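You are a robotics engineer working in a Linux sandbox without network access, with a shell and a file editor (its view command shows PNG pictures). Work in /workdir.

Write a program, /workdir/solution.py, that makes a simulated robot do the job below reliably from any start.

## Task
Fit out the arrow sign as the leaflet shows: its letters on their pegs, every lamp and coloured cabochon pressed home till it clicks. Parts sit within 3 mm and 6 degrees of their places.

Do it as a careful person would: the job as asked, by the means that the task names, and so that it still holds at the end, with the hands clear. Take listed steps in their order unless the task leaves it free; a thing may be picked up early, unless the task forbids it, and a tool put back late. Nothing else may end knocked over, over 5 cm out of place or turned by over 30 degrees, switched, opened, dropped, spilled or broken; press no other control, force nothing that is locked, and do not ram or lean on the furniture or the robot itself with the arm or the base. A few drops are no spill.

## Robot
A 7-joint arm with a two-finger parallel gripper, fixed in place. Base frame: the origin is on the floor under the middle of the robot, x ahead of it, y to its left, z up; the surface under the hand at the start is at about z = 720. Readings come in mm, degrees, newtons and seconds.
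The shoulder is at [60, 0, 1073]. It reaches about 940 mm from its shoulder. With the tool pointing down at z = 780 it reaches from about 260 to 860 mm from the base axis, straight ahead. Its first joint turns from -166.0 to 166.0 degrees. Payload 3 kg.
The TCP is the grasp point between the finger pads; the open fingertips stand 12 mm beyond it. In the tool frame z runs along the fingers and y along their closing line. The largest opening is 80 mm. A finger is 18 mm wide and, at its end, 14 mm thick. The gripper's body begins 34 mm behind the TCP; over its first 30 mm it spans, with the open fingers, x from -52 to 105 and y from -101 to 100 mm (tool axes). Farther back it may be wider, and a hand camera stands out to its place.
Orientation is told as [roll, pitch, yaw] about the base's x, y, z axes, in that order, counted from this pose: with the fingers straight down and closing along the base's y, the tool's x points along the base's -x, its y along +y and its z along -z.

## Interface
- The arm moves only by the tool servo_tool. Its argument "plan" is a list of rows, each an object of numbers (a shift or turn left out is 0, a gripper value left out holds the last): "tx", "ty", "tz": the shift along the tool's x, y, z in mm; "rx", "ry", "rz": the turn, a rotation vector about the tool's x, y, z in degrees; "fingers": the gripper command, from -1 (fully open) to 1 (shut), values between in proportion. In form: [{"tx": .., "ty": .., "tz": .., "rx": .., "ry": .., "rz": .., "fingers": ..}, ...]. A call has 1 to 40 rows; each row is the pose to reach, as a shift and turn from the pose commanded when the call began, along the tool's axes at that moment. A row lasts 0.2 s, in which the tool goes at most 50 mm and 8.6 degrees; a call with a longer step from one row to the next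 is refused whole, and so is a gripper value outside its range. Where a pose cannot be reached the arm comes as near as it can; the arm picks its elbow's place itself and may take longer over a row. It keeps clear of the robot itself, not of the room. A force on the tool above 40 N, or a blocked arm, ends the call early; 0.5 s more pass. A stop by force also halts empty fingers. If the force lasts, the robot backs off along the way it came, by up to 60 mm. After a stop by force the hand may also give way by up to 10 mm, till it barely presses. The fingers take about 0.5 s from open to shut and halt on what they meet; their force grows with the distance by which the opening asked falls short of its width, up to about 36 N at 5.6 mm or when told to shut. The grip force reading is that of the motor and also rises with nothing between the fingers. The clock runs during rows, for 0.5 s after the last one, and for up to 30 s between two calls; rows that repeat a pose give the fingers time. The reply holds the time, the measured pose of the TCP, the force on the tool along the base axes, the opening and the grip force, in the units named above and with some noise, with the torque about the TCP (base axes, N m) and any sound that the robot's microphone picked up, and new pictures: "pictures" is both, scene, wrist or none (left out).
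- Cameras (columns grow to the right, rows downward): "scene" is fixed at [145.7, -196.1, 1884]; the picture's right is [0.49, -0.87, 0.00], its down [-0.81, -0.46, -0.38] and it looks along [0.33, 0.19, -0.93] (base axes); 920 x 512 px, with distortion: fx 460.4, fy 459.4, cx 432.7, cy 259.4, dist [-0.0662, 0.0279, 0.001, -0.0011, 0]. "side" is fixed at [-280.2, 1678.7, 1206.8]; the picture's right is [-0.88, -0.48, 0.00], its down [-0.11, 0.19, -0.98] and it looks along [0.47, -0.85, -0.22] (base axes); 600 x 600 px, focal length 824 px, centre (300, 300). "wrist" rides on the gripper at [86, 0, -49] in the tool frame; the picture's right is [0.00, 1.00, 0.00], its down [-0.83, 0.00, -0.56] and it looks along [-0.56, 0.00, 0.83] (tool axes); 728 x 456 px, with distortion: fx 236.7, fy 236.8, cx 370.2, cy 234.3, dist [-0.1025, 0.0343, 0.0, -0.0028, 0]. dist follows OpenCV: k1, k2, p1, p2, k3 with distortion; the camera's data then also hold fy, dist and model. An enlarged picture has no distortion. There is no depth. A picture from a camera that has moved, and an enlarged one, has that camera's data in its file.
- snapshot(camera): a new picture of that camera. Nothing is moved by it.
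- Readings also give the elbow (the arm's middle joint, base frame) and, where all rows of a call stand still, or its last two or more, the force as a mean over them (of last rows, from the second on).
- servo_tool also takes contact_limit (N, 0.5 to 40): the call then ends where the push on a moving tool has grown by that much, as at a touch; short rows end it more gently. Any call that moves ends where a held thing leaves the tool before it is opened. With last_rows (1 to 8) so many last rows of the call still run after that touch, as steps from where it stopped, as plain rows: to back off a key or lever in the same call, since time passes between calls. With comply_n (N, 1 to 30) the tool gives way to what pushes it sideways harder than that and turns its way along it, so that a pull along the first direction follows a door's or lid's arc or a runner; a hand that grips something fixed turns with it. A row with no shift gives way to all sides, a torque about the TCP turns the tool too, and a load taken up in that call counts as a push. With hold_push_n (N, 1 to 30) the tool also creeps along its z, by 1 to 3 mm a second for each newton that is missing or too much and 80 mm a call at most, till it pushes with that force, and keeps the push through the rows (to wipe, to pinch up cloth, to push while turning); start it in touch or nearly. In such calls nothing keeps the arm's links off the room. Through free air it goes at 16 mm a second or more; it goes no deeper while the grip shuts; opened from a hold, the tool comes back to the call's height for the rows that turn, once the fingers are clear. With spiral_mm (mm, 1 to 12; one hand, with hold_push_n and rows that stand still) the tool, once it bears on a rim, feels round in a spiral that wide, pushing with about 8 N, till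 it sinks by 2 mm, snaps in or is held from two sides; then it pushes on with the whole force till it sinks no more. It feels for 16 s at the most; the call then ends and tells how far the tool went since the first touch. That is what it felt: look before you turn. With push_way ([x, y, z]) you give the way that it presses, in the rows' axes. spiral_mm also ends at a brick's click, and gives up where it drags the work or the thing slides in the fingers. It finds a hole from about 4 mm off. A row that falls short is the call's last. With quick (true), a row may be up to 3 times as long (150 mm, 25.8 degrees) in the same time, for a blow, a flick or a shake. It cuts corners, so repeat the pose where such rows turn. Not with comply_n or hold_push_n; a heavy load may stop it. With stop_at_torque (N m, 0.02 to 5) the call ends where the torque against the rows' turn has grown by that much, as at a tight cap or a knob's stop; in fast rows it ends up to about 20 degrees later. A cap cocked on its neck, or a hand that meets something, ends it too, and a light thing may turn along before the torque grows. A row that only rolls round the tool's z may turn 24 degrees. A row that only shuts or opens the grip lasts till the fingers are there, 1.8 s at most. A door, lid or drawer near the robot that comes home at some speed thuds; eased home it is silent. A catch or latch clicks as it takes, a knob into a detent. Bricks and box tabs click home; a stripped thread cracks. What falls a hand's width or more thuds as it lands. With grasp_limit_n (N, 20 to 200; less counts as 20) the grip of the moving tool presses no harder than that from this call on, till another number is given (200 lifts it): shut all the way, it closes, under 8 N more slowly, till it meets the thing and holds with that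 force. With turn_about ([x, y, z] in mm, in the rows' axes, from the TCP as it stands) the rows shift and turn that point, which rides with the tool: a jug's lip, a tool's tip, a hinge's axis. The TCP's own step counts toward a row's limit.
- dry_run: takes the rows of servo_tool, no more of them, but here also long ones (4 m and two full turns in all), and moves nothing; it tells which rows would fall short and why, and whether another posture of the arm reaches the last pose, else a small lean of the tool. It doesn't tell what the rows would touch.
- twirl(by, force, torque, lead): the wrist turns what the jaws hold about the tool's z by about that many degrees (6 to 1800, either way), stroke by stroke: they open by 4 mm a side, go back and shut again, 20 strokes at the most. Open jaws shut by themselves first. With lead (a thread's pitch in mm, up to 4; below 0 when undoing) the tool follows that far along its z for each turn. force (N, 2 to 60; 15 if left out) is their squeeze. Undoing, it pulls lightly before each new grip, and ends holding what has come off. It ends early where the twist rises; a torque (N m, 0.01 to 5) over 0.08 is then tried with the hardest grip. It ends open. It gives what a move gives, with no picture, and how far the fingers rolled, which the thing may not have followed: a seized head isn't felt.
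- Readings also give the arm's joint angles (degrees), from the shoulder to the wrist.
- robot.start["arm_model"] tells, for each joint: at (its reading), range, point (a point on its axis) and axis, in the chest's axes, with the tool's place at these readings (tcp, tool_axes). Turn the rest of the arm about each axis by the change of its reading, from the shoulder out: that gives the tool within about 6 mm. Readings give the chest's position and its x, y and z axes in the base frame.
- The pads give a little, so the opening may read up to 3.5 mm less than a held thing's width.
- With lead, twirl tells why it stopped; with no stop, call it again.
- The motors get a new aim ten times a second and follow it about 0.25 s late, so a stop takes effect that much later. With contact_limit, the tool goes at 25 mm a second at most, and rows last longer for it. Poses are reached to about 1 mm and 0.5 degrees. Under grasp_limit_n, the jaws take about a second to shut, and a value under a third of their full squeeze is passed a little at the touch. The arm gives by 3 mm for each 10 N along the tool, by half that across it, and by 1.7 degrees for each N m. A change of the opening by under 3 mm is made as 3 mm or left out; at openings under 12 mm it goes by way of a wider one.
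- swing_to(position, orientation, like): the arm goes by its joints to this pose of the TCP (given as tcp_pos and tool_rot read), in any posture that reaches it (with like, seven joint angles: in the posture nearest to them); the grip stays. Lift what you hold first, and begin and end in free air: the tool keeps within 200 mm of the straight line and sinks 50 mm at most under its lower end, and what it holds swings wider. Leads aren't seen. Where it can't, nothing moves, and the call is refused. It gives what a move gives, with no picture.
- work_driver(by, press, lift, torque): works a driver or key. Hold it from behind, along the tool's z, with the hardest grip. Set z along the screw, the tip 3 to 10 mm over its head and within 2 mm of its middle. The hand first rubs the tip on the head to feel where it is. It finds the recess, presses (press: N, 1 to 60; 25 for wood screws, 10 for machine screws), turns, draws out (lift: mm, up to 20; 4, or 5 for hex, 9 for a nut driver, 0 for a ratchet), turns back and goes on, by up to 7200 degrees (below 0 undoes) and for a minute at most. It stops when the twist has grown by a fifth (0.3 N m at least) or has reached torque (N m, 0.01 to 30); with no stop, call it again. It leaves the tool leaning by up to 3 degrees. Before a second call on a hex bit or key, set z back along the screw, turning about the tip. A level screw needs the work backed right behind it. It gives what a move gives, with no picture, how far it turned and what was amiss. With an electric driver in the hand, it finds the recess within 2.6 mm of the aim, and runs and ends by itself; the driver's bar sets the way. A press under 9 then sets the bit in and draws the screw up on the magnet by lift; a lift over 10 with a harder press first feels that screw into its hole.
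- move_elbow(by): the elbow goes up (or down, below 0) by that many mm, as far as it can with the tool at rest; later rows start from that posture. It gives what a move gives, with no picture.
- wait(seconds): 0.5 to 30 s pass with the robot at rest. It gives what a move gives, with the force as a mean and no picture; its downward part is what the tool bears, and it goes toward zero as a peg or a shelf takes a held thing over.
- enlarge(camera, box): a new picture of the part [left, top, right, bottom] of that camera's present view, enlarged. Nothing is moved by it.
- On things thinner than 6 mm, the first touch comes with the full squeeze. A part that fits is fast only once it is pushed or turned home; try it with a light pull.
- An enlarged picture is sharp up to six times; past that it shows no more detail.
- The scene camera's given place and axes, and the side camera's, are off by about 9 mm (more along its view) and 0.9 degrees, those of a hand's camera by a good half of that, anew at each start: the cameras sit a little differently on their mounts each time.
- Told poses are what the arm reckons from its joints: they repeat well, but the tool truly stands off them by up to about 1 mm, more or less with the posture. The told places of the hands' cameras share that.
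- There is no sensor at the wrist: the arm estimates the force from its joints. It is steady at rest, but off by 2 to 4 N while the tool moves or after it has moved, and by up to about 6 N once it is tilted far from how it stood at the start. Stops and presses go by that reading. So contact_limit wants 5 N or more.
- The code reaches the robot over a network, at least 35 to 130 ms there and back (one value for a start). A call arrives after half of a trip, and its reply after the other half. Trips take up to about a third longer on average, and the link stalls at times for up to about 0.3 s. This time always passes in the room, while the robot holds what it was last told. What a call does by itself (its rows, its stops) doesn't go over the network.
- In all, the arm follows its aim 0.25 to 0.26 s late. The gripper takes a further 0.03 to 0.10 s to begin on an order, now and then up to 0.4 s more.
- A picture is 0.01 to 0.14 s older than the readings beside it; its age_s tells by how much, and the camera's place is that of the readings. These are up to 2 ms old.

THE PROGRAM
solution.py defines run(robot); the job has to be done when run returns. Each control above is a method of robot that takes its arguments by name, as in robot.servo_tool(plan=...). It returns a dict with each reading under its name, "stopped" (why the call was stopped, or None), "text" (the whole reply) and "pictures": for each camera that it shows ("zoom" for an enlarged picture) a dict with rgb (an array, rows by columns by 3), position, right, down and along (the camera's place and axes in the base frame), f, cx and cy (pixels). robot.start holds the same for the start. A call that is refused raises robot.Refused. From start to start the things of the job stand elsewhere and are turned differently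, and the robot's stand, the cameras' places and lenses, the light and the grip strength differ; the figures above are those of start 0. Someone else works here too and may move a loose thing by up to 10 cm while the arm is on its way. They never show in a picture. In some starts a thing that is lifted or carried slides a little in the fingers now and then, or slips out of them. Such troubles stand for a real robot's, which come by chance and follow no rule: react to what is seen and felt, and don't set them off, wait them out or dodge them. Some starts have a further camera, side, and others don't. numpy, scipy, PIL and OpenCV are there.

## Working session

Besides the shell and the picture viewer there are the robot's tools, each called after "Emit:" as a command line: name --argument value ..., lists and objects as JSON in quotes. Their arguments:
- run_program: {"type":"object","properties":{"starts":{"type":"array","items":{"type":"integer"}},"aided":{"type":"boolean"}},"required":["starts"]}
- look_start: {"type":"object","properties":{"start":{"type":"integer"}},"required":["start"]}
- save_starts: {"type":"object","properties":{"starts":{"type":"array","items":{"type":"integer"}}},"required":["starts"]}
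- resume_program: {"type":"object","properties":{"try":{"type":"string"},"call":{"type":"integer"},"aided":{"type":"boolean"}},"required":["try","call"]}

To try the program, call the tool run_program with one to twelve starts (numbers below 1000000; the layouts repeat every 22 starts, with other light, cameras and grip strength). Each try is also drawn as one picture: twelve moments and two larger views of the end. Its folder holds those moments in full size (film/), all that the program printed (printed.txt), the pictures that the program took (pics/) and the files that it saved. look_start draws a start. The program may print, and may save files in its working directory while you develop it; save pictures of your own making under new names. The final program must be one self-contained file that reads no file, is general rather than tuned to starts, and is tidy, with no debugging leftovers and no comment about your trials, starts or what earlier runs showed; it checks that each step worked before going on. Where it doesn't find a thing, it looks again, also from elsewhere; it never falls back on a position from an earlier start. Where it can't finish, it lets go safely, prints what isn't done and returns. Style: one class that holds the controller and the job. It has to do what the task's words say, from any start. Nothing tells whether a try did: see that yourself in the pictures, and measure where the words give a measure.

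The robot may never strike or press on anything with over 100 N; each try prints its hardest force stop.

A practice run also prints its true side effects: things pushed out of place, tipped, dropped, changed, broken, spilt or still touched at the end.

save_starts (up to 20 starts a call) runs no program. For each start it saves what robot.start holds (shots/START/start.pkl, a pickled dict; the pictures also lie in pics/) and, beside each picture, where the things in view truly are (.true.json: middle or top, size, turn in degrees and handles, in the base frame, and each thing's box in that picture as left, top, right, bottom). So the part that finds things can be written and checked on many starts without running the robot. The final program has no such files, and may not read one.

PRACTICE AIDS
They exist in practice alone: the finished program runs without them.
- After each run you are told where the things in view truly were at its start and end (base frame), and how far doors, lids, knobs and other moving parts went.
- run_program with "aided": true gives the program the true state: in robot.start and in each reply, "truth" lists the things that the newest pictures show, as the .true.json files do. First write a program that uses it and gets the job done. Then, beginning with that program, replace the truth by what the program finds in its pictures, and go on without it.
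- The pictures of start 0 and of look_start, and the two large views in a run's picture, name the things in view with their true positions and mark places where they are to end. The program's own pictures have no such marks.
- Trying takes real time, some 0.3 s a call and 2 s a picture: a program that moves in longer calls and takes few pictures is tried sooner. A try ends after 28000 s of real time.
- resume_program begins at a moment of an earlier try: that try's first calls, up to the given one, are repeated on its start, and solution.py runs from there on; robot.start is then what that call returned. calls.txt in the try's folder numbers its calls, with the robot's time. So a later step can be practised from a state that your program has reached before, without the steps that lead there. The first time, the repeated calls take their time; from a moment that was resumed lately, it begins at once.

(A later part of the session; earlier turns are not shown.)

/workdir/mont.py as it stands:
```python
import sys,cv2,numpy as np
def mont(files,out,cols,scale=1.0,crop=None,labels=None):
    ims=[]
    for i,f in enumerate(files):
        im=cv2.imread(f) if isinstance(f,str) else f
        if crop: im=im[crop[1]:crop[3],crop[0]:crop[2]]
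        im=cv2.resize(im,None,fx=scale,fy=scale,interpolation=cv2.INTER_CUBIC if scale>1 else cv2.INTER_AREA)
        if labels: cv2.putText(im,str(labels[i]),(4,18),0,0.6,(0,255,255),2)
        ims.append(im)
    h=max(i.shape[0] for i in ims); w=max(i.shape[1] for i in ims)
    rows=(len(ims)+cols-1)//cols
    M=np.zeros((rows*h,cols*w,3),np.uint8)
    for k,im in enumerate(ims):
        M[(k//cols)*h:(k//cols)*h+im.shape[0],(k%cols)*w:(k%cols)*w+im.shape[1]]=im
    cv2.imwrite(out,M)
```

Emit:
run_program --starts '[3]'

```text
start 3: the program ran to its end; ended at 1 s after 9 calls; force stops 0; side effects: none; picture: runs/003_start3/film.png
truly, at the start (base frame, mm): angled letter middle [754.0, 212.0, 726.0], turned 71.0 degrees; round letter middle [409.0, 276.0, 726.0], turned -4.0 degrees; crossed letter middle [753.0, 82.0, 726.0], turned 93.0 degrees; round letter middle [502.0, 267.0, 726.0], turned 164.0 degrees; plug-in lamp middle [647.0, 103.0, 730.0], turned 137.0 degrees; plug-in lamp middle [610.0, 20.0, 730.0], turned 95.0 degrees; plug-in lamp middle [660.0, 190.0, 730.0], turned 154.0 degrees; plug-in lamp middle [319.0, 351.0, 730.0], turned 133.0 degrees; plug-in lamp middle [271.0, 253.0, 730.0], turned 171.0 degrees; plug-in lamp middle [257.0, 48.0, 730.0], turned 148.0 degrees; plug-in lamp middle [280.0, -161.0, 730.0], turned 161.0 degrees; plug-in lamp middle [614.0, 240.0, 730.0], turned 86.0 degrees; cabochon middle [543.0, -406.0, 744.0], turned -81.0 degrees; cabochon middle [528.0, -625.0, 744.0], turned 125.0 degrees; cabochon middle [303.0, -274.0, 744.0], turned -115.0 degrees; cabochon middle [392.0, -415.0, 744.0], turned -161.0 degrees
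truly, at the end (base frame, mm): angled letter middle [754.0, 212.0, 726.0], turned 71.0 degrees; round letter middle [409.0, 276.0, 726.0], turned -4.0 degrees; crossed letter middle [753.0, 82.0, 726.0], turned 93.0 degrees; round letter middle [502.0, 267.0, 726.0], turned 164.0 degrees; plug-in lamp middle [647.0, 103.0, 730.0], turned 137.0 degrees; plug-in lamp middle [610.0, 20.0, 730.0], turned 95.0 degrees; plug-in lamp middle [660.0, 190.0, 730.0], turned 154.0 degrees; plug-in lamp middle [319.0, 351.0, 730.0], turned 133.0 degrees; plug-in lamp middle [271.0, 253.0, 730.0], turned 171.0 degrees; plug-in lamp middle [257.0, 48.0, 730.0], turned 148.0 degrees; plug-in lamp middle [280.0, -161.0, 730.0], turned 161.0 degrees; plug-in lamp middle [614.0, 240.0, 730.0], turned 86.0 degrees; cabochon middle [543.0, -406.0, 744.0], turned -81.0 degrees; cabochon middle [528.0, -625.0, 744.0], turned 125.0 degrees; cabochon middle [303.0, -274.0, 744.0], turned -115.0 degrees; cabochon middle [392.0, -415.0, 744.0], turned -161.0 degrees
imes; it has an f, cx and cy of its own
l1 {'position': array([ 170.5, -266.5, 1879.5]), 'right': array([ 0.3719, -0.9283,  0.    ]), 'down': array([-0.871 , -0.349 , -0.3458]), 'along': array([ 0.321 ,  0.1286, -0.9383]), 'f': 3063.3, 'cx': 306.2, 'cy': 1065.7, 'age_s': 0.033, 'rgb': (511, 920, 3)}
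5.56 times; it has an f, cx and cy of its own
l2 {'position': array([ 170.5, -266.5, 1879.5]), 'right': array([ 0.3719, -0.9283,  0.    ]), 'down': array([-0.871 , -0.349 , -0.3458]), 'along': array([ 0.321 ,  0.1286, -0.9383]), 'f': 3033.8, 'cx': -319.5, 'cy': 978.0, 'age_s': 0.016, 'rgb': (511, 920, 3)}
5.50 times; it has an f, cx and cy of its own
l3 {'position': array([ 170.5, -266.5, 1879.5]), 'right': array([ 0.3719, -0.9283,  0.    ]), 'down': array([-0.871 , -0.349 , -0.3458]), 'along': array([ 0.321 ,  0.1286, -0.9383]), 'f': 3102.4, 'cx': 347.7, 'cy': 705.3, 'age_s': 0.022, 'rgb': (511, 920, 3)}
5.63 times; it has an f, cx and cy of its own
l4 {'position': array([ 170.5, -266.5, 1879.5]), 'right': array([ 0.3719, -0.9283,  0.    ]), 'down': array([-0.871 , -0.349 , -0.3458]), 'along': array([ 0.321 ,  0.1286, -0.9383]), 'f': 3081.2, 'cx': -229.5, 'cy': 619.7, 'age_s': 0.015, 'rgb': (511, 920, 3)}
5.59 times; it has an f, cx and cy of its own
sign {'position': array([ 170.5, -266.5, 1879.5]), 'right': array([ 0.3719, -0.9283,  0.    ]), 'down': array([-0.871 , -0.349 , -0.3458]), 'along': array([ 0.321 ,  0.1286, -0.9383]), 'f': 1553.5, 'cx': 481.5, 'cy': 111.5, 'age_s': 0.021, 'rgb': (511, 920, 3)}
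2.82 times; it has an f, cx and cy of its own
sign1 {'position': array([ 170.5, -266.5, 1879.5]), 'right': array([ 0.3719, -0.9283,  0.    ]), 'down': array([-0.871 , -0.349 , -0.3458]), 'along': array([ 0.321 ,  0.1286, -0.9383]), 'f': 3114.7, 'cx': 843.2, 'cy': 195.5, 'age_s': 0.014, 'rgb': (511, 920, 3)}
5.65 times; it has an f, cx and cy of its own
rack {'position': array([ 170.5, -266.5, 1879.5]), 'right': array([ 0.3719, -0.9283,  0.    ]), 'down': array([-0.871 , -0.349 , -0.3458]), 'along': array([ 0.321 ,  0.1286, -0.9383]), 'f': 1992.6, 'cx': 942.5, 'cy': 253.7, 'age_s': 0.041, 'rgb': (511, 920, 3)}
3.61 times; it has an f, cx and cy of its own
lamp {'position': array([ 170.5, -266.5, 1879.5]), 'right': array([ 0.3719, -0.9283,  0.    ]), 'down': array([-0.871 , -0.349 , -0.3458]), 'along': array([ 0.321 ,  0.1286, -0.9383]), 'f': 2524.6, 'cx': 910.6, 'cy': 645.8, 'age_s': 0.034, 'rgb': (511, 920, 3)}
4.58 times; it has an f, cx and cy of its own
```

```bash
cd /workdir; ls runs/003_start3 runs/003_start3/pics; cat runs/003_start3/calls.txt; python3 -c "
from mont import *
import glob
f=sorted(glob.glob('runs/003_start3/pics/*zoom*.png'))
print(f)
mont(f[1:5],'v/a.png',2)
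mont(f[5:9],'v/b.png',2)
"
```

```text
runs/003_start3:
calls.txt
film
film.png
pics
printed.txt
solution.py

runs/003_start3/pics:
000_scene.json
000_scene.png
000_side.json
000_side.png
000_wrist.json
000_wrist.png
001_zoom.json
001_zoom.png
002_zoom.json
002_zoom.png
003_zoom.json
003_zoom.png
004_zoom.json
004_zoom.png
005_zoom.json
005_zoom.png
006_zoom.json
006_zoom.png
007_zoom.json
007_zoom.png
008_zoom.json
008_zoom.png
009_zoom.json
009_zoom.png
1 0.1 s enlarge
2 0.1 s enlarge
3 0.2 s enlarge
4 0.4 s enlarge
5 0.5 s enlarge
6 0.5 s enlarge
7 0.6 s enlarge
8 0.7 s enlarge
9 0.7 s enlarge
['runs/003_start3/pics/001_zoom.png', 'runs/003_start3/pics/002_zoom.png', 'runs/003_start3/pics/003_zoom.png', 'runs/003_start3/pics/004_zoom.png', 'runs/003_start3/pics/005_zoom.png', 'runs/003_start3/pics/006_zoom.png', 'runs/003_start3/pics/007_zoom.png', 'runs/003_start3/pics/008_zoom.png', 'runs/003_start3/pics/009_zoom.png']
```

View /workdir/v/a.png

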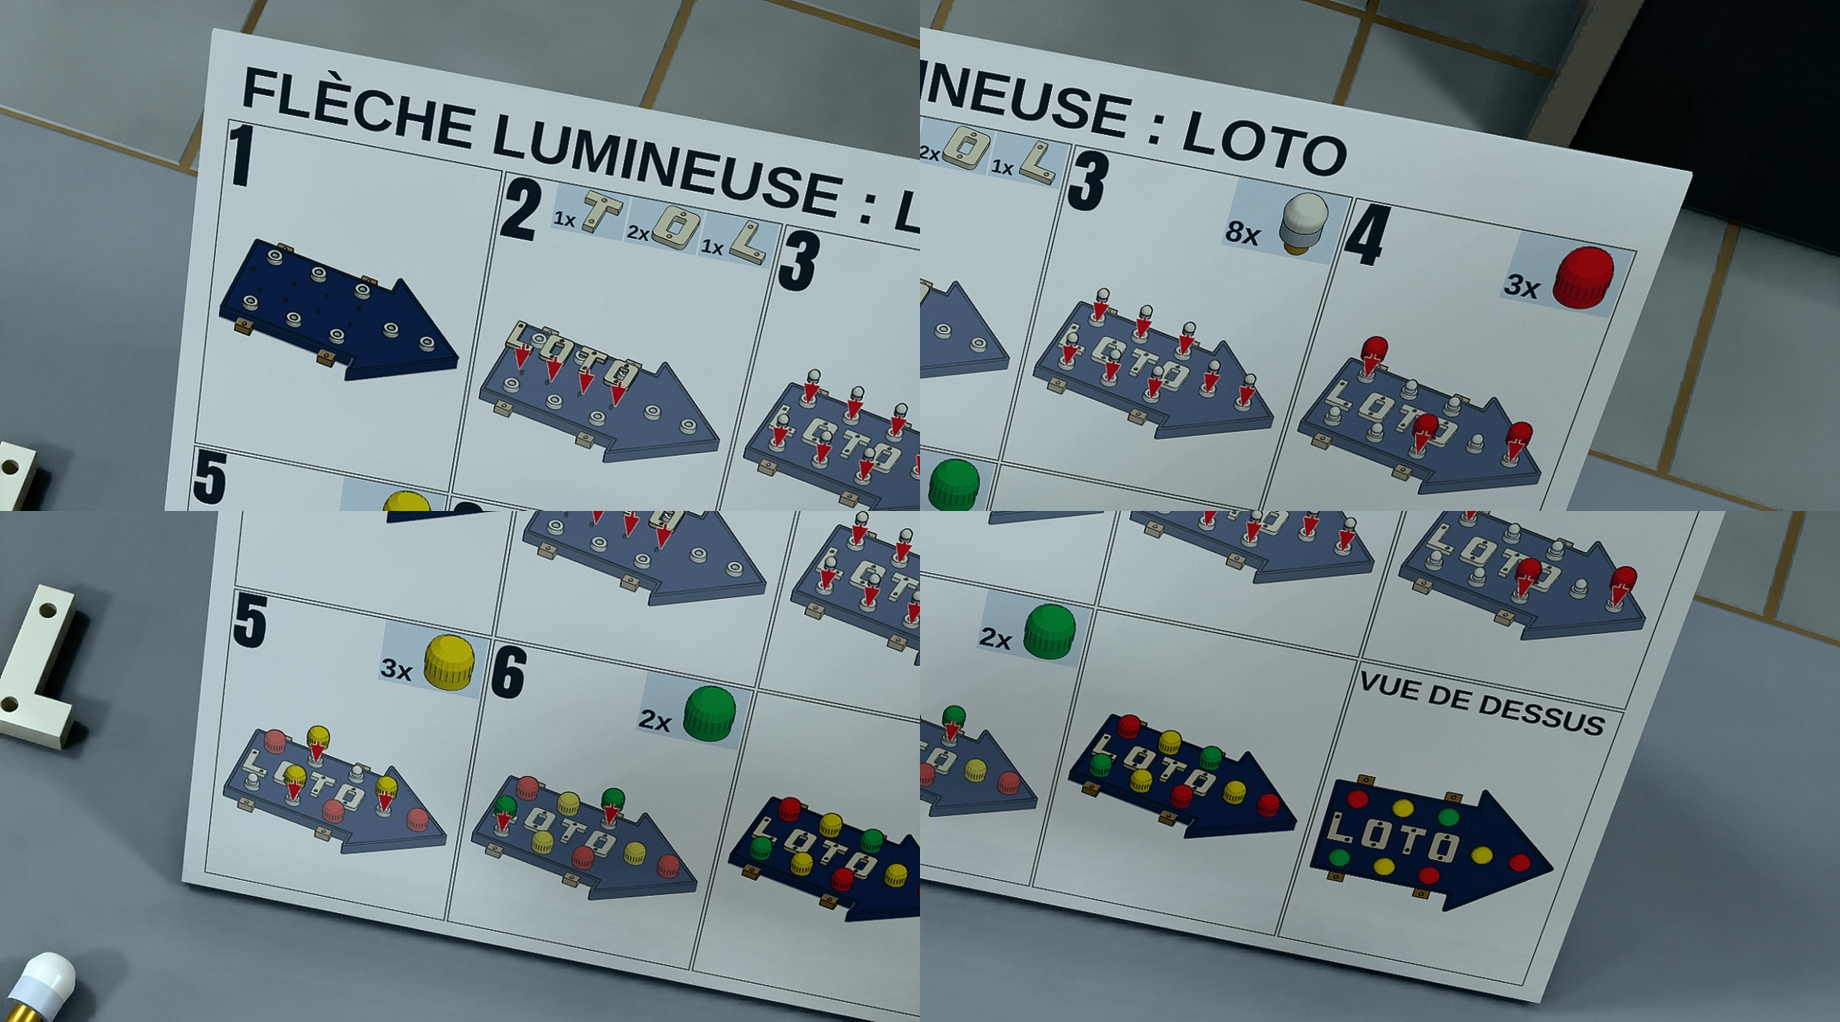

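View /workdir/v/b.png

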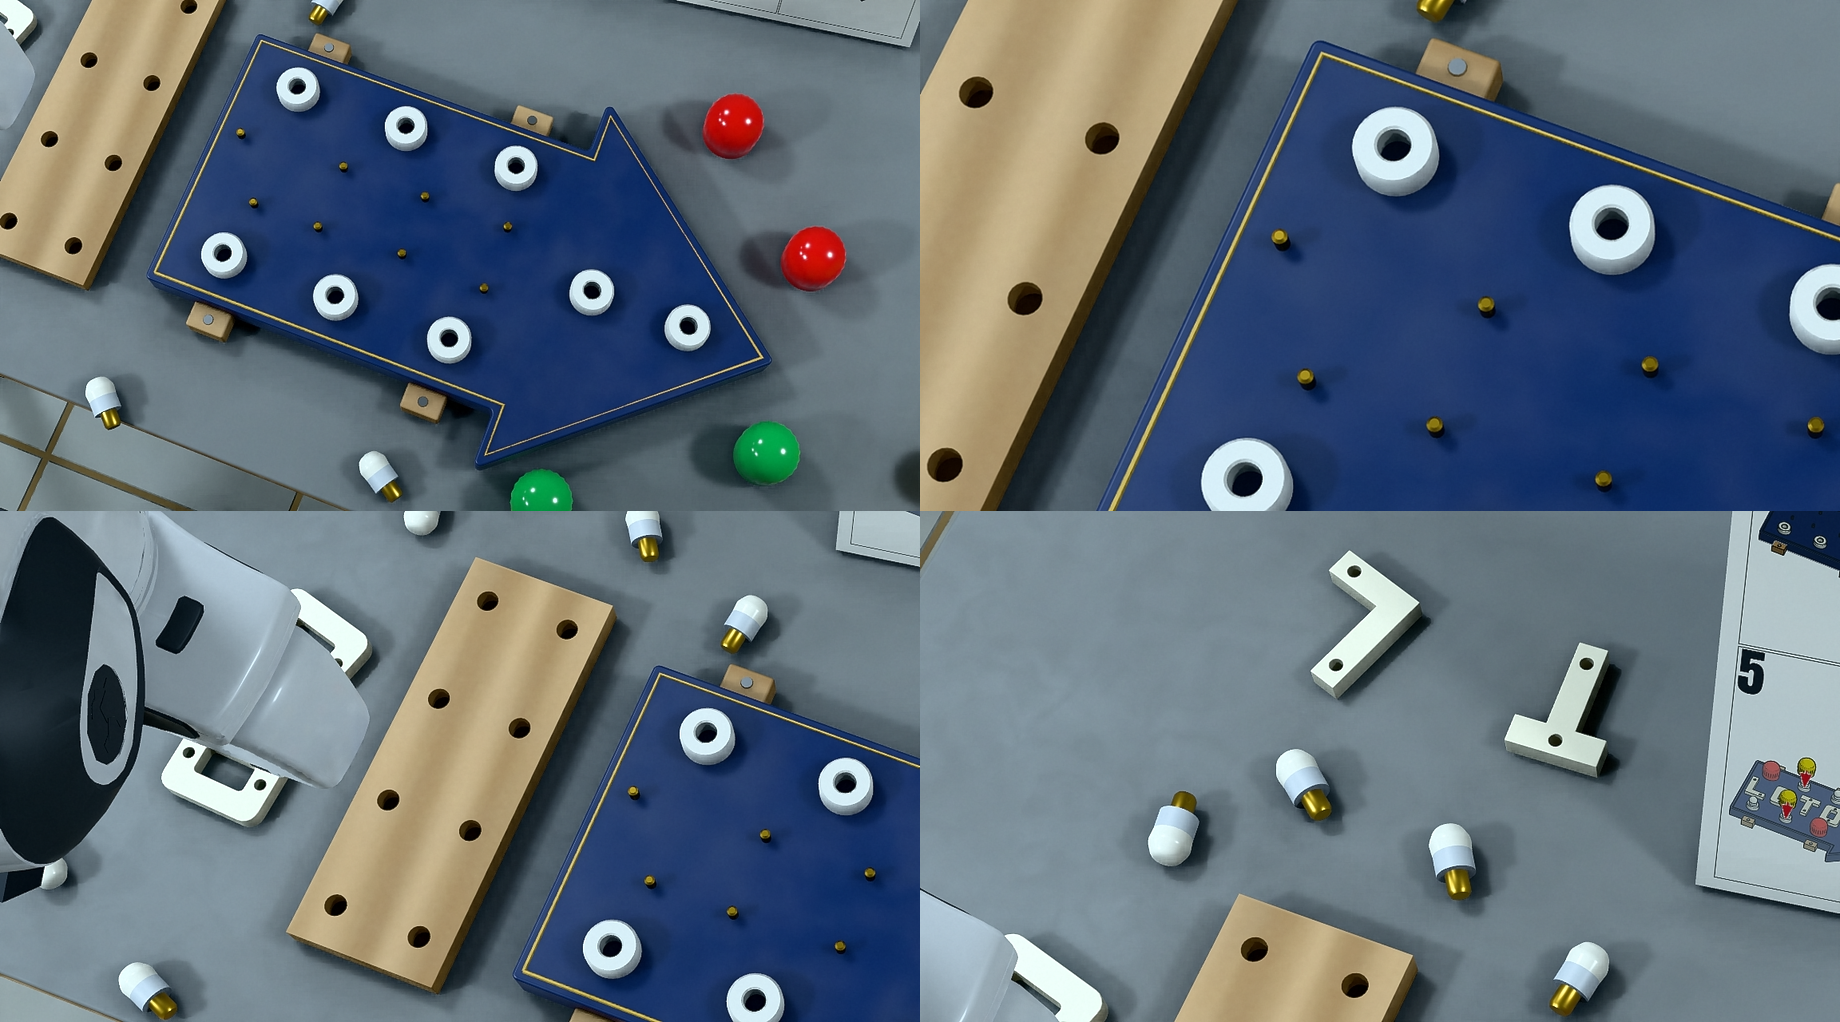

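```bash
cd /workdir; cat > cam.py <<'E'
import numpy as np, cv2, json, pickle
class Cam:
    def __init__(s,p):
        s.pos=np.array(p['position'],float)
        s.R=np.array([p['right'],p['down'],p['along']],float)
        u,_,vt=np.linalg.svd(s.R); s.R=u@vt
        s.K=np.array([[p['f'],0,p['cx']],[0,p.get('fy',p['f']),p['cy']],[0,0,1]],float)
        s.dist=np.array(p.get('dist',[0]*5),float)
        s.rgb=p.get('rgb')
    def project(s,P):
        P=np.atleast_2d(np.asarray(P,float)); c=(P-s.pos)@s.R.T
        x=c[:,0]/c[:,2];y=c[:,1]/c[:,2];r2=x*x+y*y
        k1,k2,p1,p2,k3=s.dist
        d=1+k1*r2+k2*r2*r2+k3*r2**3
        xd=x*d+2*p1*x*y+p2*(r2+2*x*x); yd=y*d+p1*(r2+2*y*y)+2*p2*x*y
        return np.c_[s.K[0,0]*xd+s.K[0,2],s.K[1,1]*yd+s.K[1,2]]
    def rays(s,uv):
        n=cv2.undistortPointsIter(np.asarray(uv,float).reshape(-1,1,2),s.K,s.dist,None,None,(3,50,1e-9)).reshape(-1,2)
        d=np.c_[n,np.ones(len(n))]@s.R
        return d/np.linalg.norm(d,axis=1)[:,None]
    def hit(s,uv,z):
        d=s.rays(uv); return s.pos+d*((z-s.pos[2])/d[:,2])[:,None]
    def ortho(s,x0,x1,y0,y1,z,res=1.0):
        # rows: x decreasing, cols: y decreasing
        xs=np.arange(x1,x0,-res); ys=np.arange(y1,y0,-res)
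        X,Y=np.meshgrid(xs,ys,indexing='ij')
        uv=s.project(np.c_[X.ravel(),Y.ravel(),np.full(X.size,z)]).reshape(*X.shape,2).astype(np.float32)
        return cv2.remap(s.rgb,uv[...,0],uv[...,1],cv2.INTER_CUBIC)
def load(path):
    p=json.load(open(path+'.json')); p['rgb']=cv2.imread(path+'.png')[...,::-1].copy(); return Cam(p)
E
python3 -c "
from cam import *
from mont import *
ims=[]
for i in range(22):
    c=load(f'shots/{i}/pics/000_scene')
    im=c.ortho(-200,1100,-900,1000,720,4)[...,::-1].copy()
    cv2.circle(im,(250,275),5,(0,0,255),-1)
    for r in (300,500,700,860): cv2.circle(im,(250,275),r//4,(0,255,255),1)
    ims.append(im)
mont(ims,'v/a.png',4,1.0,labels=range(22))
"
```

```text
(no output)
```

View /workdir/v/a.png

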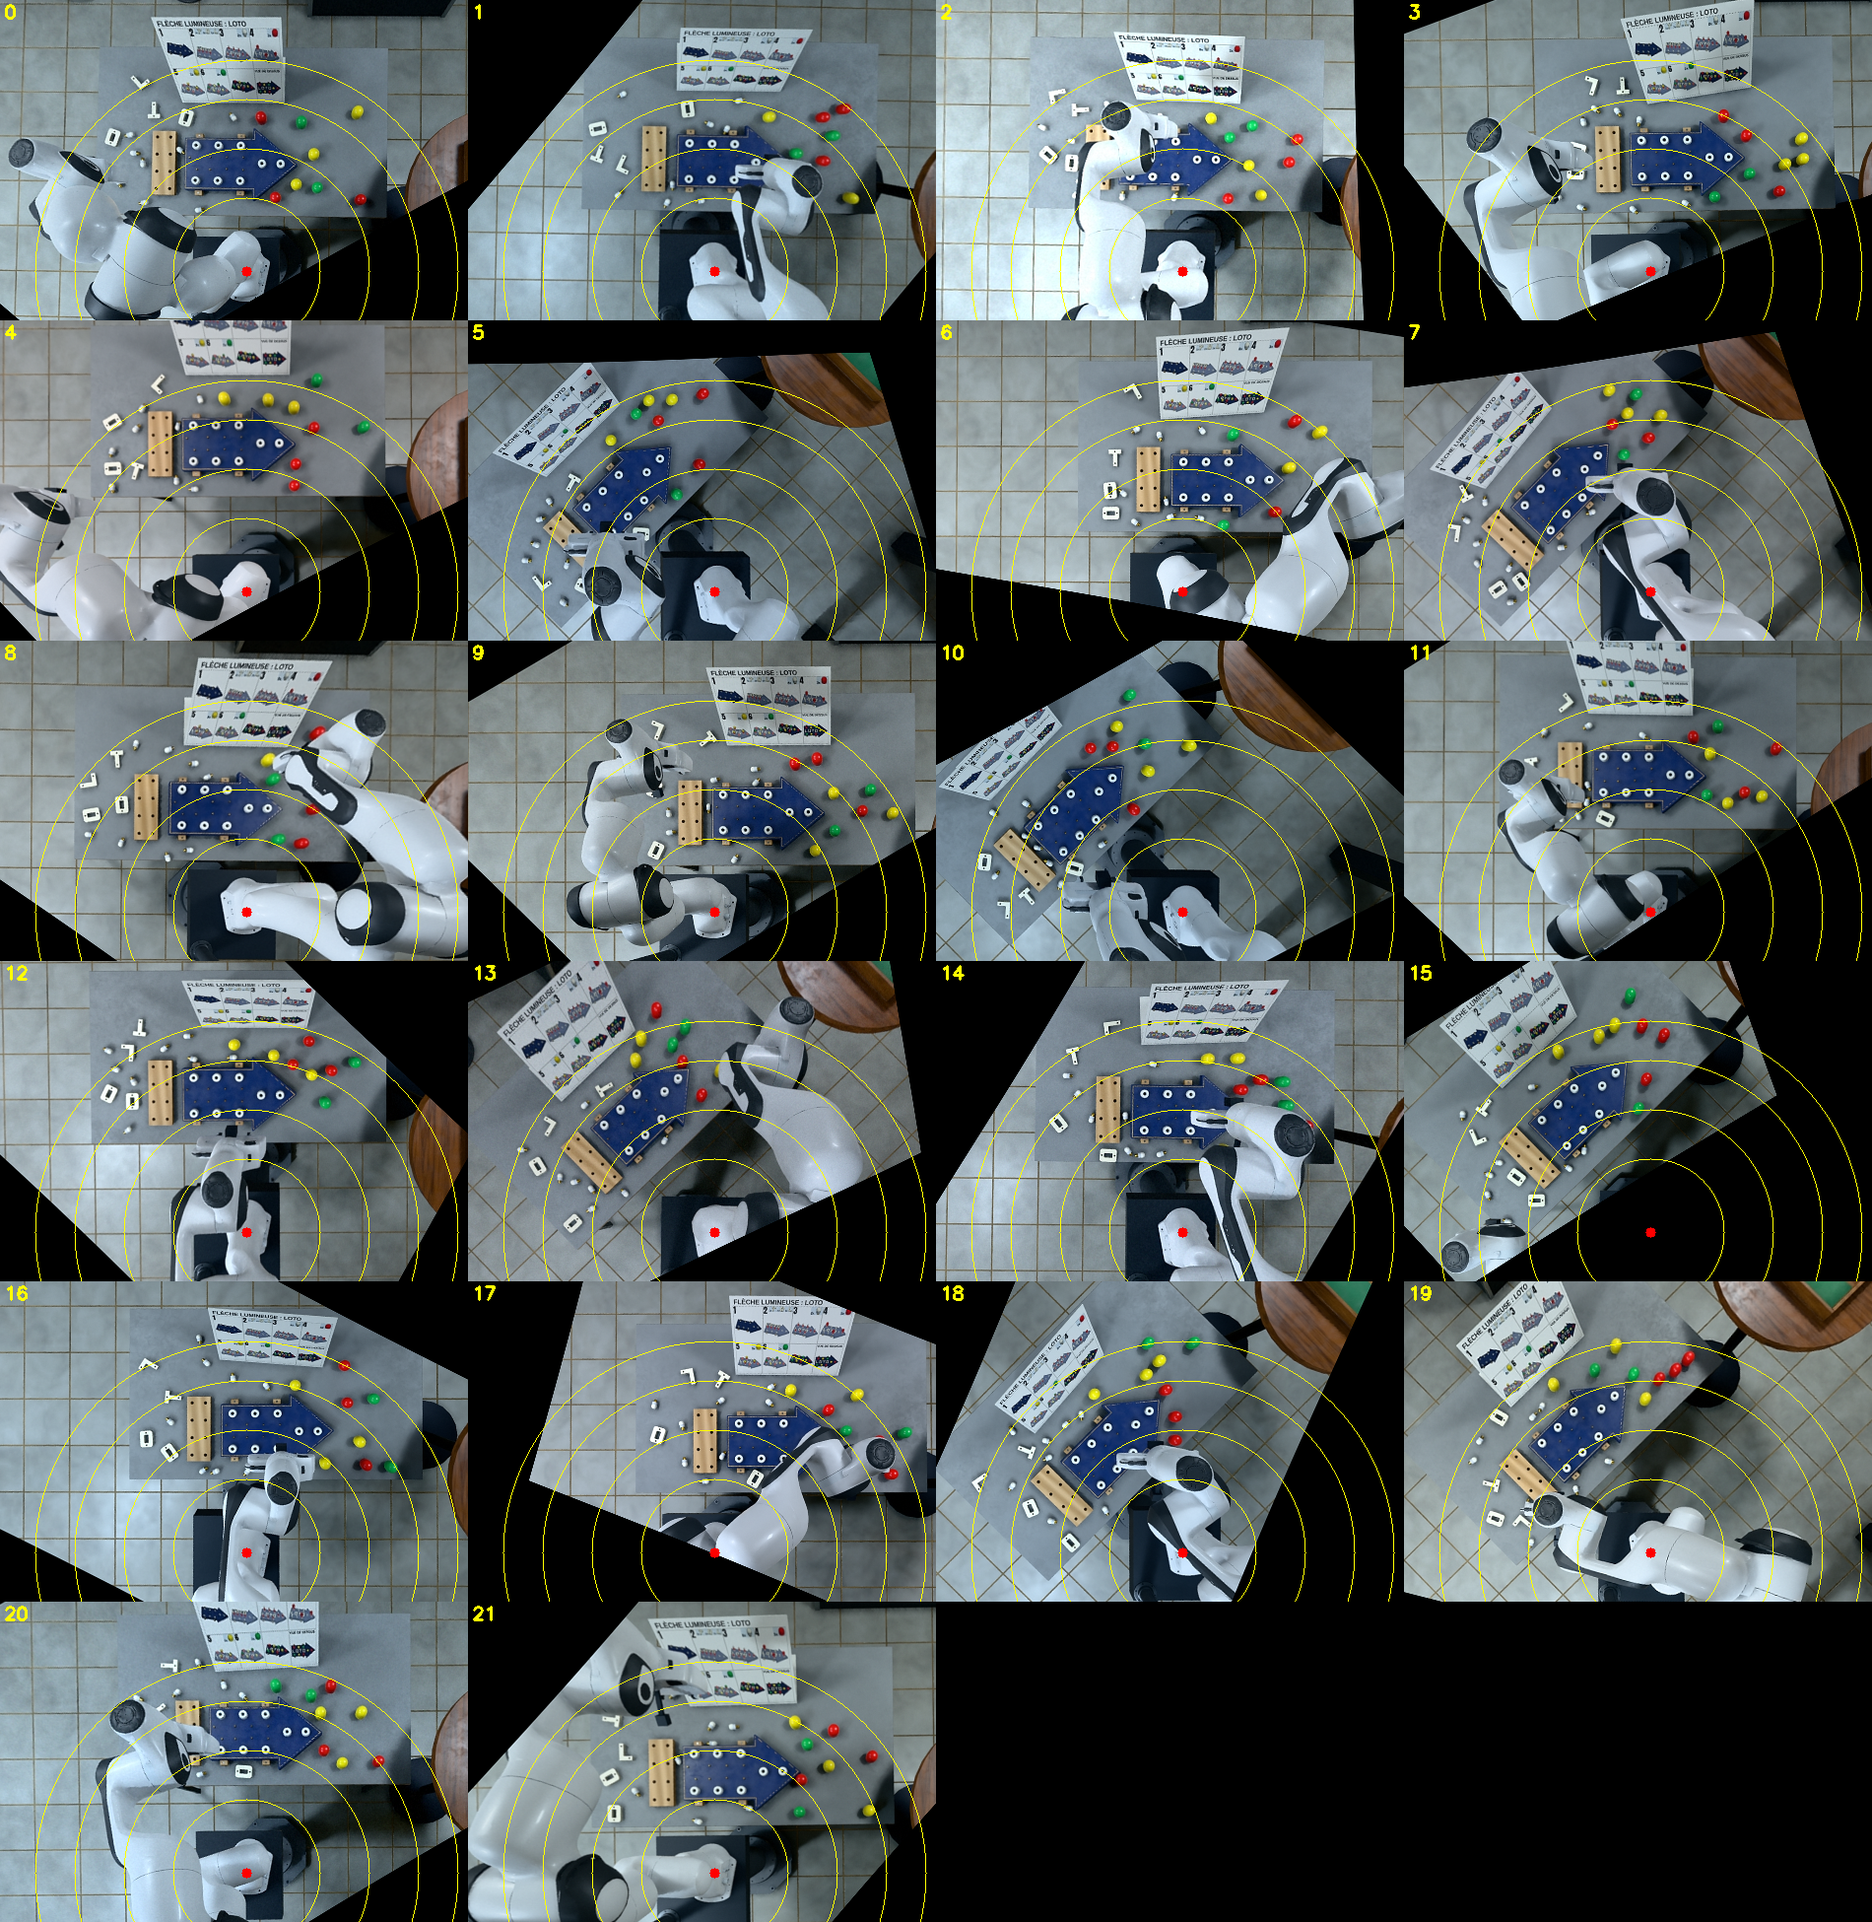

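```bash
cd /workdir; python3 -c "
import json,numpy as np
for i in range(40):
    t=json.load(open(f'shots/{i}/pics/000_scene.true.json'))['things']
    d=sorted([(round(np.hypot(*x['centre'][:2])),x['name'][:5]) for x in t])
    print(i,d[:2],d[-3:],set((x['name'][:5],x['tilt']) for x in t if x['tilt'] not in (0,88)), t[0]['centre'])
"
cat > solution.py <<'E'
import numpy as np, cv2
from scipy.spatial.transform import Rotation as Rot
R0=np.diag([-1.,1,-1])
def proj(p,P):
    R=np.array([p['right'],p['down'],p['along']]); c=R@(np.array(P)-p['position'])
    return np.array([p['f']*c[0]/c[2]+p['cx'],p['f']*c[1]/c[2]+p['cy']])
def run(robot):
    r=robot.start
    side=r['pictures']['side']
    def z(box,cam):
        r=robot.enlarge(camera=cam,box=[int(b) for b in box]); return r
    def hand(r):
        u=proj(side,np.array(r['tcp_pos'])+[0,0,90])
        print(r['text'])
        z([u[0]-110,u[1]-110,u[0]+110,u[1]+110],'side')
    # turn the hand square to the side camera
    d=np.array(r['tcp_pos'])-side['position']; a=np.degrees(np.arctan2(d[1],d[0]))
    print(a)
    turn=a+90
    r=robot.servo_tool(plan=[dict(rz=-turn*k/4,fingers=-1) for k in range(1,5)],pictures='wrist'); hand(r)
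    r=robot.servo_tool(plan=[dict(rz=15*k,fingers=0.5) for k in range(1,7)],pictures='wrist'); hand(r)
    r=robot.servo_tool(plan=[dict(rz=15*k,fingers=1) for k in range(1,7)],pictures='wrist'); hand(r)
    r=robot.dry_run(plan=[dict(tz=100),dict(tz=100,ry=60),dict(tx=1000)]); print(r)
    r=robot.wait(seconds=0.5); print(r)
E
```

```text
0 [(334, 'plug-'), (343, 'caboc')] [(784, 'cross'), (795, 'round'), (921, 'angle')] set() [803.0, 452.0, 726.0]
1 [(298, 'plug-'), (340, 'plug-')] [(745, 'round'), (809, 'plug-'), (848, 'caboc')] set() [434.0, 361.0, 726.0]
2 [(308, 'plug-'), (393, 'plug-')] [(774, 'cross'), (817, 'plug-'), (870, 'angle')] set() [704.0, 511.0, 726.0]
3 [(261, 'plug-'), (323, 'plug-')] [(757, 'cross'), (783, 'angle'), (818, 'caboc')] set() [754.0, 212.0, 726.0]
4 [(479, 'plug-'), (480, 'caboc')] [(883, 'round'), (907, 'caboc'), (918, 'angle')] set() [852.0, 343.0, 726.0]
5 [(393, 'round'), (412, 'plug-')] [(771, 'plug-'), (775, 'plug-'), (801, 'caboc')] set() [67.0, 700.0, 726.0]
6 [(312, 'plug-'), (316, 'plug-')] [(669, 'caboc'), (690, 'plug-'), (837, 'angle')] set() [810.0, 210.0, 726.0]
7 [(418, 'plug-'), (420, 'plug-')] [(817, 'plug-'), (847, 'angle'), (866, 'cross')] set() [255.0, 808.0, 726.0]
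8 [(317, 'caboc'), (327, 'plug-')] [(790, 'cross'), (791, 'plug-'), (813, 'angle')] set() [514.0, 630.0, 726.0]
9 [(241, 'plug-'), (350, 'round')] [(750, 'caboc'), (783, 'angle'), (803, 'caboc')] set() [746.0, 238.0, 726.0]
10 [(437, 'plug-'), (480, 'round')] [(828, 'round'), (867, 'plug-'), (912, 'caboc')] set() [21.0, 724.0, 726.0]
11 [(417, 'round'), (480, 'plug-')] [(833, 'plug-'), (852, 'caboc'), (912, 'angle')] set() [852.0, 325.0, 726.0]
12 [(606, 'caboc'), (630, 'plug-')] [(864, 'angle'), (917, 'plug-'), (925, 'cross')] set() [720.0, 478.0, 726.0]
13 [(406, 'plug-'), (442, 'plug-')] [(813, 'angle'), (851, 'plug-'), (858, 'caboc')] set() [439.0, 684.0, 726.0]
14 [(348, 'plug-'), (371, 'plug-')] [(787, 'plug-'), (839, 'cross'), (879, 'angle')] set() [833.0, 280.0, 726.0]
15 [(428, 'plug-'), (430, 'plug-')] [(843, 'cross'), (898, 'plug-'), (946, 'caboc')] set() [380.0, 709.0, 726.0]
16 [(335, 'plug-'), (360, 'plug-')] [(858, 'angle'), (860, 'caboc'), (893, 'plug-')] set() [758.0, 402.0, 726.0]
17 [(300, 'plug-'), (345, 'round')] [(801, 'caboc'), (862, 'caboc'), (909, 'caboc')] set() [723.0, 117.0, 726.0]
18 [(360, 'plug-'), (465, 'round')] [(839, 'caboc'), (848, 'plug-'), (864, 'angle')] set() [275.0, 819.0, 726.0]
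19 [(400, 'plug-'), (410, 'plug-')] [(822, 'plug-'), (833, 'round'), (839, 'plug-')] set() [112.0, 529.0, 726.0]
20 [(406, 'round'), (440, 'plug-')] [(831, 'plug-'), (865, 'plug-'), (894, 'cross')] set() [643.0, 355.0, 726.0]
21 [(228, 'plug-'), (303, 'plug-')] [(730, 'plug-'), (735, 'cross'), (777, 'caboc')] set() [495.0, 336.0, 726.0]
22 [(334, 'plug-'), (343, 'caboc')] [(784, 'cross'), (795, 'round'), (921, 'angle')] set() [803.0, 452.0, 726.0]
23 [(298, 'plug-'), (340, 'plug-')] [(745, 'round'), (809, 'plug-'), (848, 'caboc')] set() [434.0, 361.0, 726.0]
24 [(308, 'plug-'), (393, 'plug-')] [(774, 'cross'), (817, 'plug-'), (870, 'angle')] set() [704.0, 511.0, 726.0]
25 [(261, 'plug-'), (323, 'plug-')] [(757, 'cross'), (783, 'angle'), (818, 'caboc')] set() [754.0, 212.0, 726.0]
26 [(479, 'plug-'), (480, 'caboc')] [(883, 'round'), (907, 'caboc'), (918, 'angle')] set() [852.0, 343.0, 726.0]
27 [(394, 'round'), (412, 'plug-')] [(771, 'plug-'), (775, 'plug-'), (801, 'caboc')] set() [67.0, 700.0, 726.0]
28 [(312, 'plug-'), (316, 'plug-')] [(669, 'caboc'), (690, 'plug-'), (837, 'angle')] set() [810.0, 210.0, 726.0]
29 [(417, 'plug-'), (420, 'plug-')] [(817, 'plug-'), (847, 'angle'), (866, 'cross')] set() [255.0, 808.0, 726.0]
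30 [(317, 'caboc'), (327, 'plug-')] [(790, 'cross'), (791, 'plug-'), (813, 'angle')] set() [514.0, 630.0, 726.0]
31 [(241, 'plug-'), (350, 'round')] [(750, 'caboc'), (783, 'angle'), (803, 'caboc')] set() [746.0, 238.0, 726.0]
32 [(437, 'plug-'), (480, 'round')] [(828, 'round'), (867, 'plug-'), (912, 'caboc')] set() [21.0, 724.0, 726.0]
33 [(417, 'round'), (480, 'plug-')] [(833, 'plug-'), (852, 'caboc'), (912, 'angle')] set() [852.0, 325.0, 726.0]
34 [(606, 'caboc'), (630, 'plug-')] [(864, 'angle'), (917, 'plug-'), (925, 'cross')] set() [720.0, 478.0, 726.0]
35 [(406, 'plug-'), (442, 'plug-')] [(813, 'angle'), (851, 'plug-'), (858, 'caboc')] set() [439.0, 684.0, 726.0]
36 [(348, 'plug-'), (371, 'plug-')] [(787, 'plug-'), (839, 'cross'), (879, 'angle')] set() [833.0, 280.0, 726.0]
37 [(428, 'plug-'), (430, 'plug-')] [(843, 'cross'), (898, 'plug-'), (946, 'caboc')] set() [380.0, 710.0, 726.0]
38 [(335, 'plug-'), (360, 'plug-')] [(858, 'angle'), (860, 'caboc'), (893, 'plug-')] set() [758.0, 402.0, 726.0]
39 [(300, 'plug-'), (345, 'round')] [(801, 'caboc'), (862, 'caboc'), (909, 'caboc')] set() [723.0, 117.0, 726.0]
```

Emit:
run_program --starts '[0]'

```text
start 0: the program ran to its end; ended at 8 s after 8 calls; force stops 0; side effects: none; picture: runs/004_start0/film.png
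truly, at the start (base frame, mm): angled letter middle [803.0, 452.0, 726.0], turned -48.0 degrees; round letter middle [564.0, 561.0, 726.0], turned 72.0 degrees; crossed letter middle [678.0, 393.0, 726.0], turned 91.0 degrees; round letter middle [648.0, 260.0, 726.0], turned 74.0 degrees; plug-in lamp middle [297.0, 426.0, 730.0], turned 177.0 degrees; plug-in lamp middle [574.0, 491.0, 730.0], turned 179.0 degrees; plug-in lamp middle [512.0, 277.0, 730.0], turned 159.0 degrees; plug-in lamp middle [499.0, 466.0, 730.0], turned -169.0 degrees; plug-in lamp middle [461.0, 433.0, 730.0], turned 82.0 degrees; plug-in lamp middle [653.0, 68.0, 730.0], turned 115.0 degrees; plug-in lamp middle [271.0, 196.0, 730.0], turned -155.0 degrees; plug-in lamp middle [377.0, 529.0, 730.0], turned 129.0 degrees; cabochon middle [324.0, -113.0, 744.0], turned -157.0 degrees; cabochon middle [501.0, -264.0, 744.0], turned 160.0 degrees; cabochon middle [629.0, -212.0, 744.0], turned 76.0 degrees; cabochon middle [366.0, -280.0, 744.0], turned -107.0 degrees
truly, at the end (base frame, mm): angled letter middle [803.0, 452.0, 726.0], turned -48.0 degrees; round letter middle [564.0, 561.0, 726.0], turned 72.0 degrees; crossed letter middle [678.0, 393.0, 726.0], turned 91.0 degrees; round letter middle [648.0, 260.0, 726.0], turned 74.0 degrees; plug-in lamp middle [297.0, 426.0, 730.0], turned 177.0 degrees; plug-in lamp middle [574.0, 491.0, 730.0], turned 179.0 degrees; plug-in lamp middle [512.0, 277.0, 730.0], turned 159.0 degrees; plug-in lamp middle [499.0, 466.0, 730.0], turned -169.0 degrees; plug-in lamp middle [461.0, 433.0, 730.0], turned 82.0 degrees; plug-in lamp middle [653.0, 68.0, 730.0], turned 115.0 degrees; plug-in lamp middle [271.0, 196.0, 730.0], turned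 -155.0 degrees; plug-in lamp middle [377.0, 529.0, 730.0], turned 129.0 degrees; cabochon middle [324.0, -113.0, 744.0], turned -157.0 degrees; cabochon middle [501.0, -264.0, 744.0], turned 160.0 degrees; cabochon middle [629.0, -212.0, 744.0], turned 76.0 degrees; cabochon middle [366.0, -280.0, 744.0], turned -107.0 degrees
torque: [0.07, -0.19, -0.01]
width: 80.0
gripper_force: 0.1
joint angles: [54.0, -1.6, 2.3, 134.8, 0.1, 46.7, 30.0]
elbow: [101.1, 62.0, 1391.0]
joints allow a turn about the tool's z of: [80.0, -230.0]
chest position: [-0.1, 0.1, 1073.0]
chest axes: [[1.0, 0.0, 0.0], [0.0, 1.0, 0.0], [0.0, 0.0, 1.0]]
time: 5.3
tcp_pos: [336.3, 414.8, 981.5]
tool_rot: [0.2, -0.2, -64.1]
force: [-0.6, -0.1, -2.1]
ft_torque: [0.04, -0.22, -0.07]
width: 19.6
gripper_force: 0.0
joint angles: [-33.7, -35.1, 86.0, 132.0, 41.9, 58.6, 90.5]
elbow: [-40.8, 167.0, 1334.8]
joints allow a turn about the tool's z of: [30.0, -320.0]
chest position: [-0.2, 0.1, 1073.0]
chest axes: [[1.0, 0.0, 0.0001], [0.0, 1.0, 0.0], [-0.0001, 0.0, 1.0]]
time: 6.7
tcp_pos: [337.0, 414.0, 980.8]
tool_rot: [0.0, 0.2, -101.5]
force: [-1.0, 2.4, -1.6]
ft_torque: [-0.11, -0.19, -0.06]
width: 0.0
gripper_force: 27.9
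joint angles: [-36.4, -51.9, 84.1, 130.4, 56.5, 70.1, 118.6]
elbow: [-87.1, 211.1, 1275.1]
out of reach, approached as far as the arm can: row 3 (row 3: the arm would meet the robot's body; short by 0.0 mm and 8.0 degrees)
joints allow a turn about the tool's z of: [0.0, -360.0]
chest position: [-0.1, 0.0, 1073.0]
chest axes: [[1.0, 0.0001, 0.0], [-0.0001, 1.0, 0.0001], [0.0, -0.0001, 1.0]]
{'stopped': None, 'text': 'would fall short: row 3 (row 3: joint 7 at its end (1 is at the shoulder); short by 657.0 mm and 39.0 degrees; no clear posture reaches the last pose from here)', 'would fall short': 'row 3 (row 3: joint 7 at its end (1 is at the shoulder); short by 657.0 mm and 39.0 degrees; no clear posture reaches the last pose from here)', 'pictures': {}}
{'stopped': None, 'text': 'time: 8.1\ntcp_pos: [337.0, 414.1, 980.9]\ntool_rot: [0.0, 0.2, -101.3]\nforce: [-1.0, 2.0, -1.9]\nmean force: [-1.11, 2.16, -1.82]\nft_torque: [-0.13, -0.18, -0.04]\nwidth: 0.0\ngripper_force: 28.2\njoint angles: [-36.4, -51.8, 84.1, 130.4, 56.4, 70.0, 118.4]\nelbow: [-87.1, 210.0, 1275.1]\nchest position: [-0.1, 0.1, 1073.0]\nchest axes: [[1.0, 0.0, 0.0], [0.0, 1.0, 0.0], [0.0, 0.0, 1.0]]', 'time': 8.1, 'tcp_pos': [337.0, 414.1, 980.9], 'tool_rot': [0.0, 0.2, -101.3], 'force': [-1.0, 2.0, -1.9], 'mean force': [-1.11, 2.16, -1.82], 'ft_torque': [-0.13, -0.18, -0.04], 'width': 0.0, 'gripper_force': 28.2, 'joint angles': [-36.4, -51.8, 84.1, 130.4, 56.4, 70.0, 118.4], 'elbow': [-87.1, 210.0, 1275.1], 'chest position': [-0.1, 0.1, 1073.0], 'chest axes': [[1.0, 0.0, 0.0], [0.0, 1.0, 0.0], [0.0, 0.0, 1.0]], 'pictures': {}}
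```

```bash
cd /workdir; ls runs/004_start0/pics; python3 -c "
from mont import *
import glob
f=sorted(glob.glob('runs/004_start0/pics/*zoom*.png'))
mont(f,'v/a.png',3)
f=sorted(glob.glob('runs/004_start0/pics/*wrist*.png'))
mont(f,'v/b.png',2)
"; cat runs/004_start0/pics/*zoom.json; head -20 runs/004_start0/printed.txt
```

```text
000_scene.json
000_scene.png
000_side.json
000_side.png
000_wrist.json
000_wrist.png
001_wrist.json
001_wrist.png
002_zoom.json
002_zoom.png
003_wrist.json
003_wrist.png
005_zoom.json
005_zoom.png
006_wrist.json
006_wrist.png
007_zoom.json
007_zoom.png
{"position": [-280.2, 1678.7, 1206.8], "right": [-0.8753, -0.4836, 0.0], "down": [-0.107, 0.1937, -0.9752], "along": [0.4716, -0.8536, -0.2213], "f": 2247.9, "cx": 185.5, "cy": 589.1, "age_s": 0.045}{"position": [-280.2, 1678.7, 1206.8], "right": [-0.8753, -0.4836, 0.0], "down": [-0.107, 0.1937, -0.9752], "along": [0.4716, -0.8536, -0.2213], "f": 2247.9, "cx": 185.5, "cy": 589.1, "age_s": 0.104}{"position": [-280.2, 1678.7, 1206.8], "right": [-0.8753, -0.4836, 0.0], "down": [-0.107, 0.1937, -0.9752], "along": [0.4716, -0.8536, -0.2213], "f": 2247.9, "cx": 188.2, "cy": 586.4, "age_s": 0.11}-64.00129575210629
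time: 1.4
tcp_pos: [336.7, 414.1, 981.1]
tool_rot: [0.0, 0.0, 26.2]
force: [-1.5, -0.1, -0.3]
ft_torque: [0.07, -0.19, -0.01]
width: 80.0
gripper_force: 0.1
joint angles: [54.0, -1.6, 2.3, 134.8, 0.1, 46.7, 30.0]
elbow: [101.1, 62.0, 1391.0]
joints allow a turn about the tool's z of: [80.0, -230.0]
chest position: [-0.1, 0.1, 1073.0]
chest axes: [[1.0, 0.0, 0.0], [0.0, 1.0, 0.0], [0.0, 0.0, 1.0]]
time: 5.3
tcp_pos: [336.3, 414.8, 981.5]
tool_rot: [0.2, -0.2, -64.1]
force: [-0.6, -0.1, -2.1]
ft_torque: [0.04, -0.22, -0.07]
width: 19.6
gripper_force: 0.0
```

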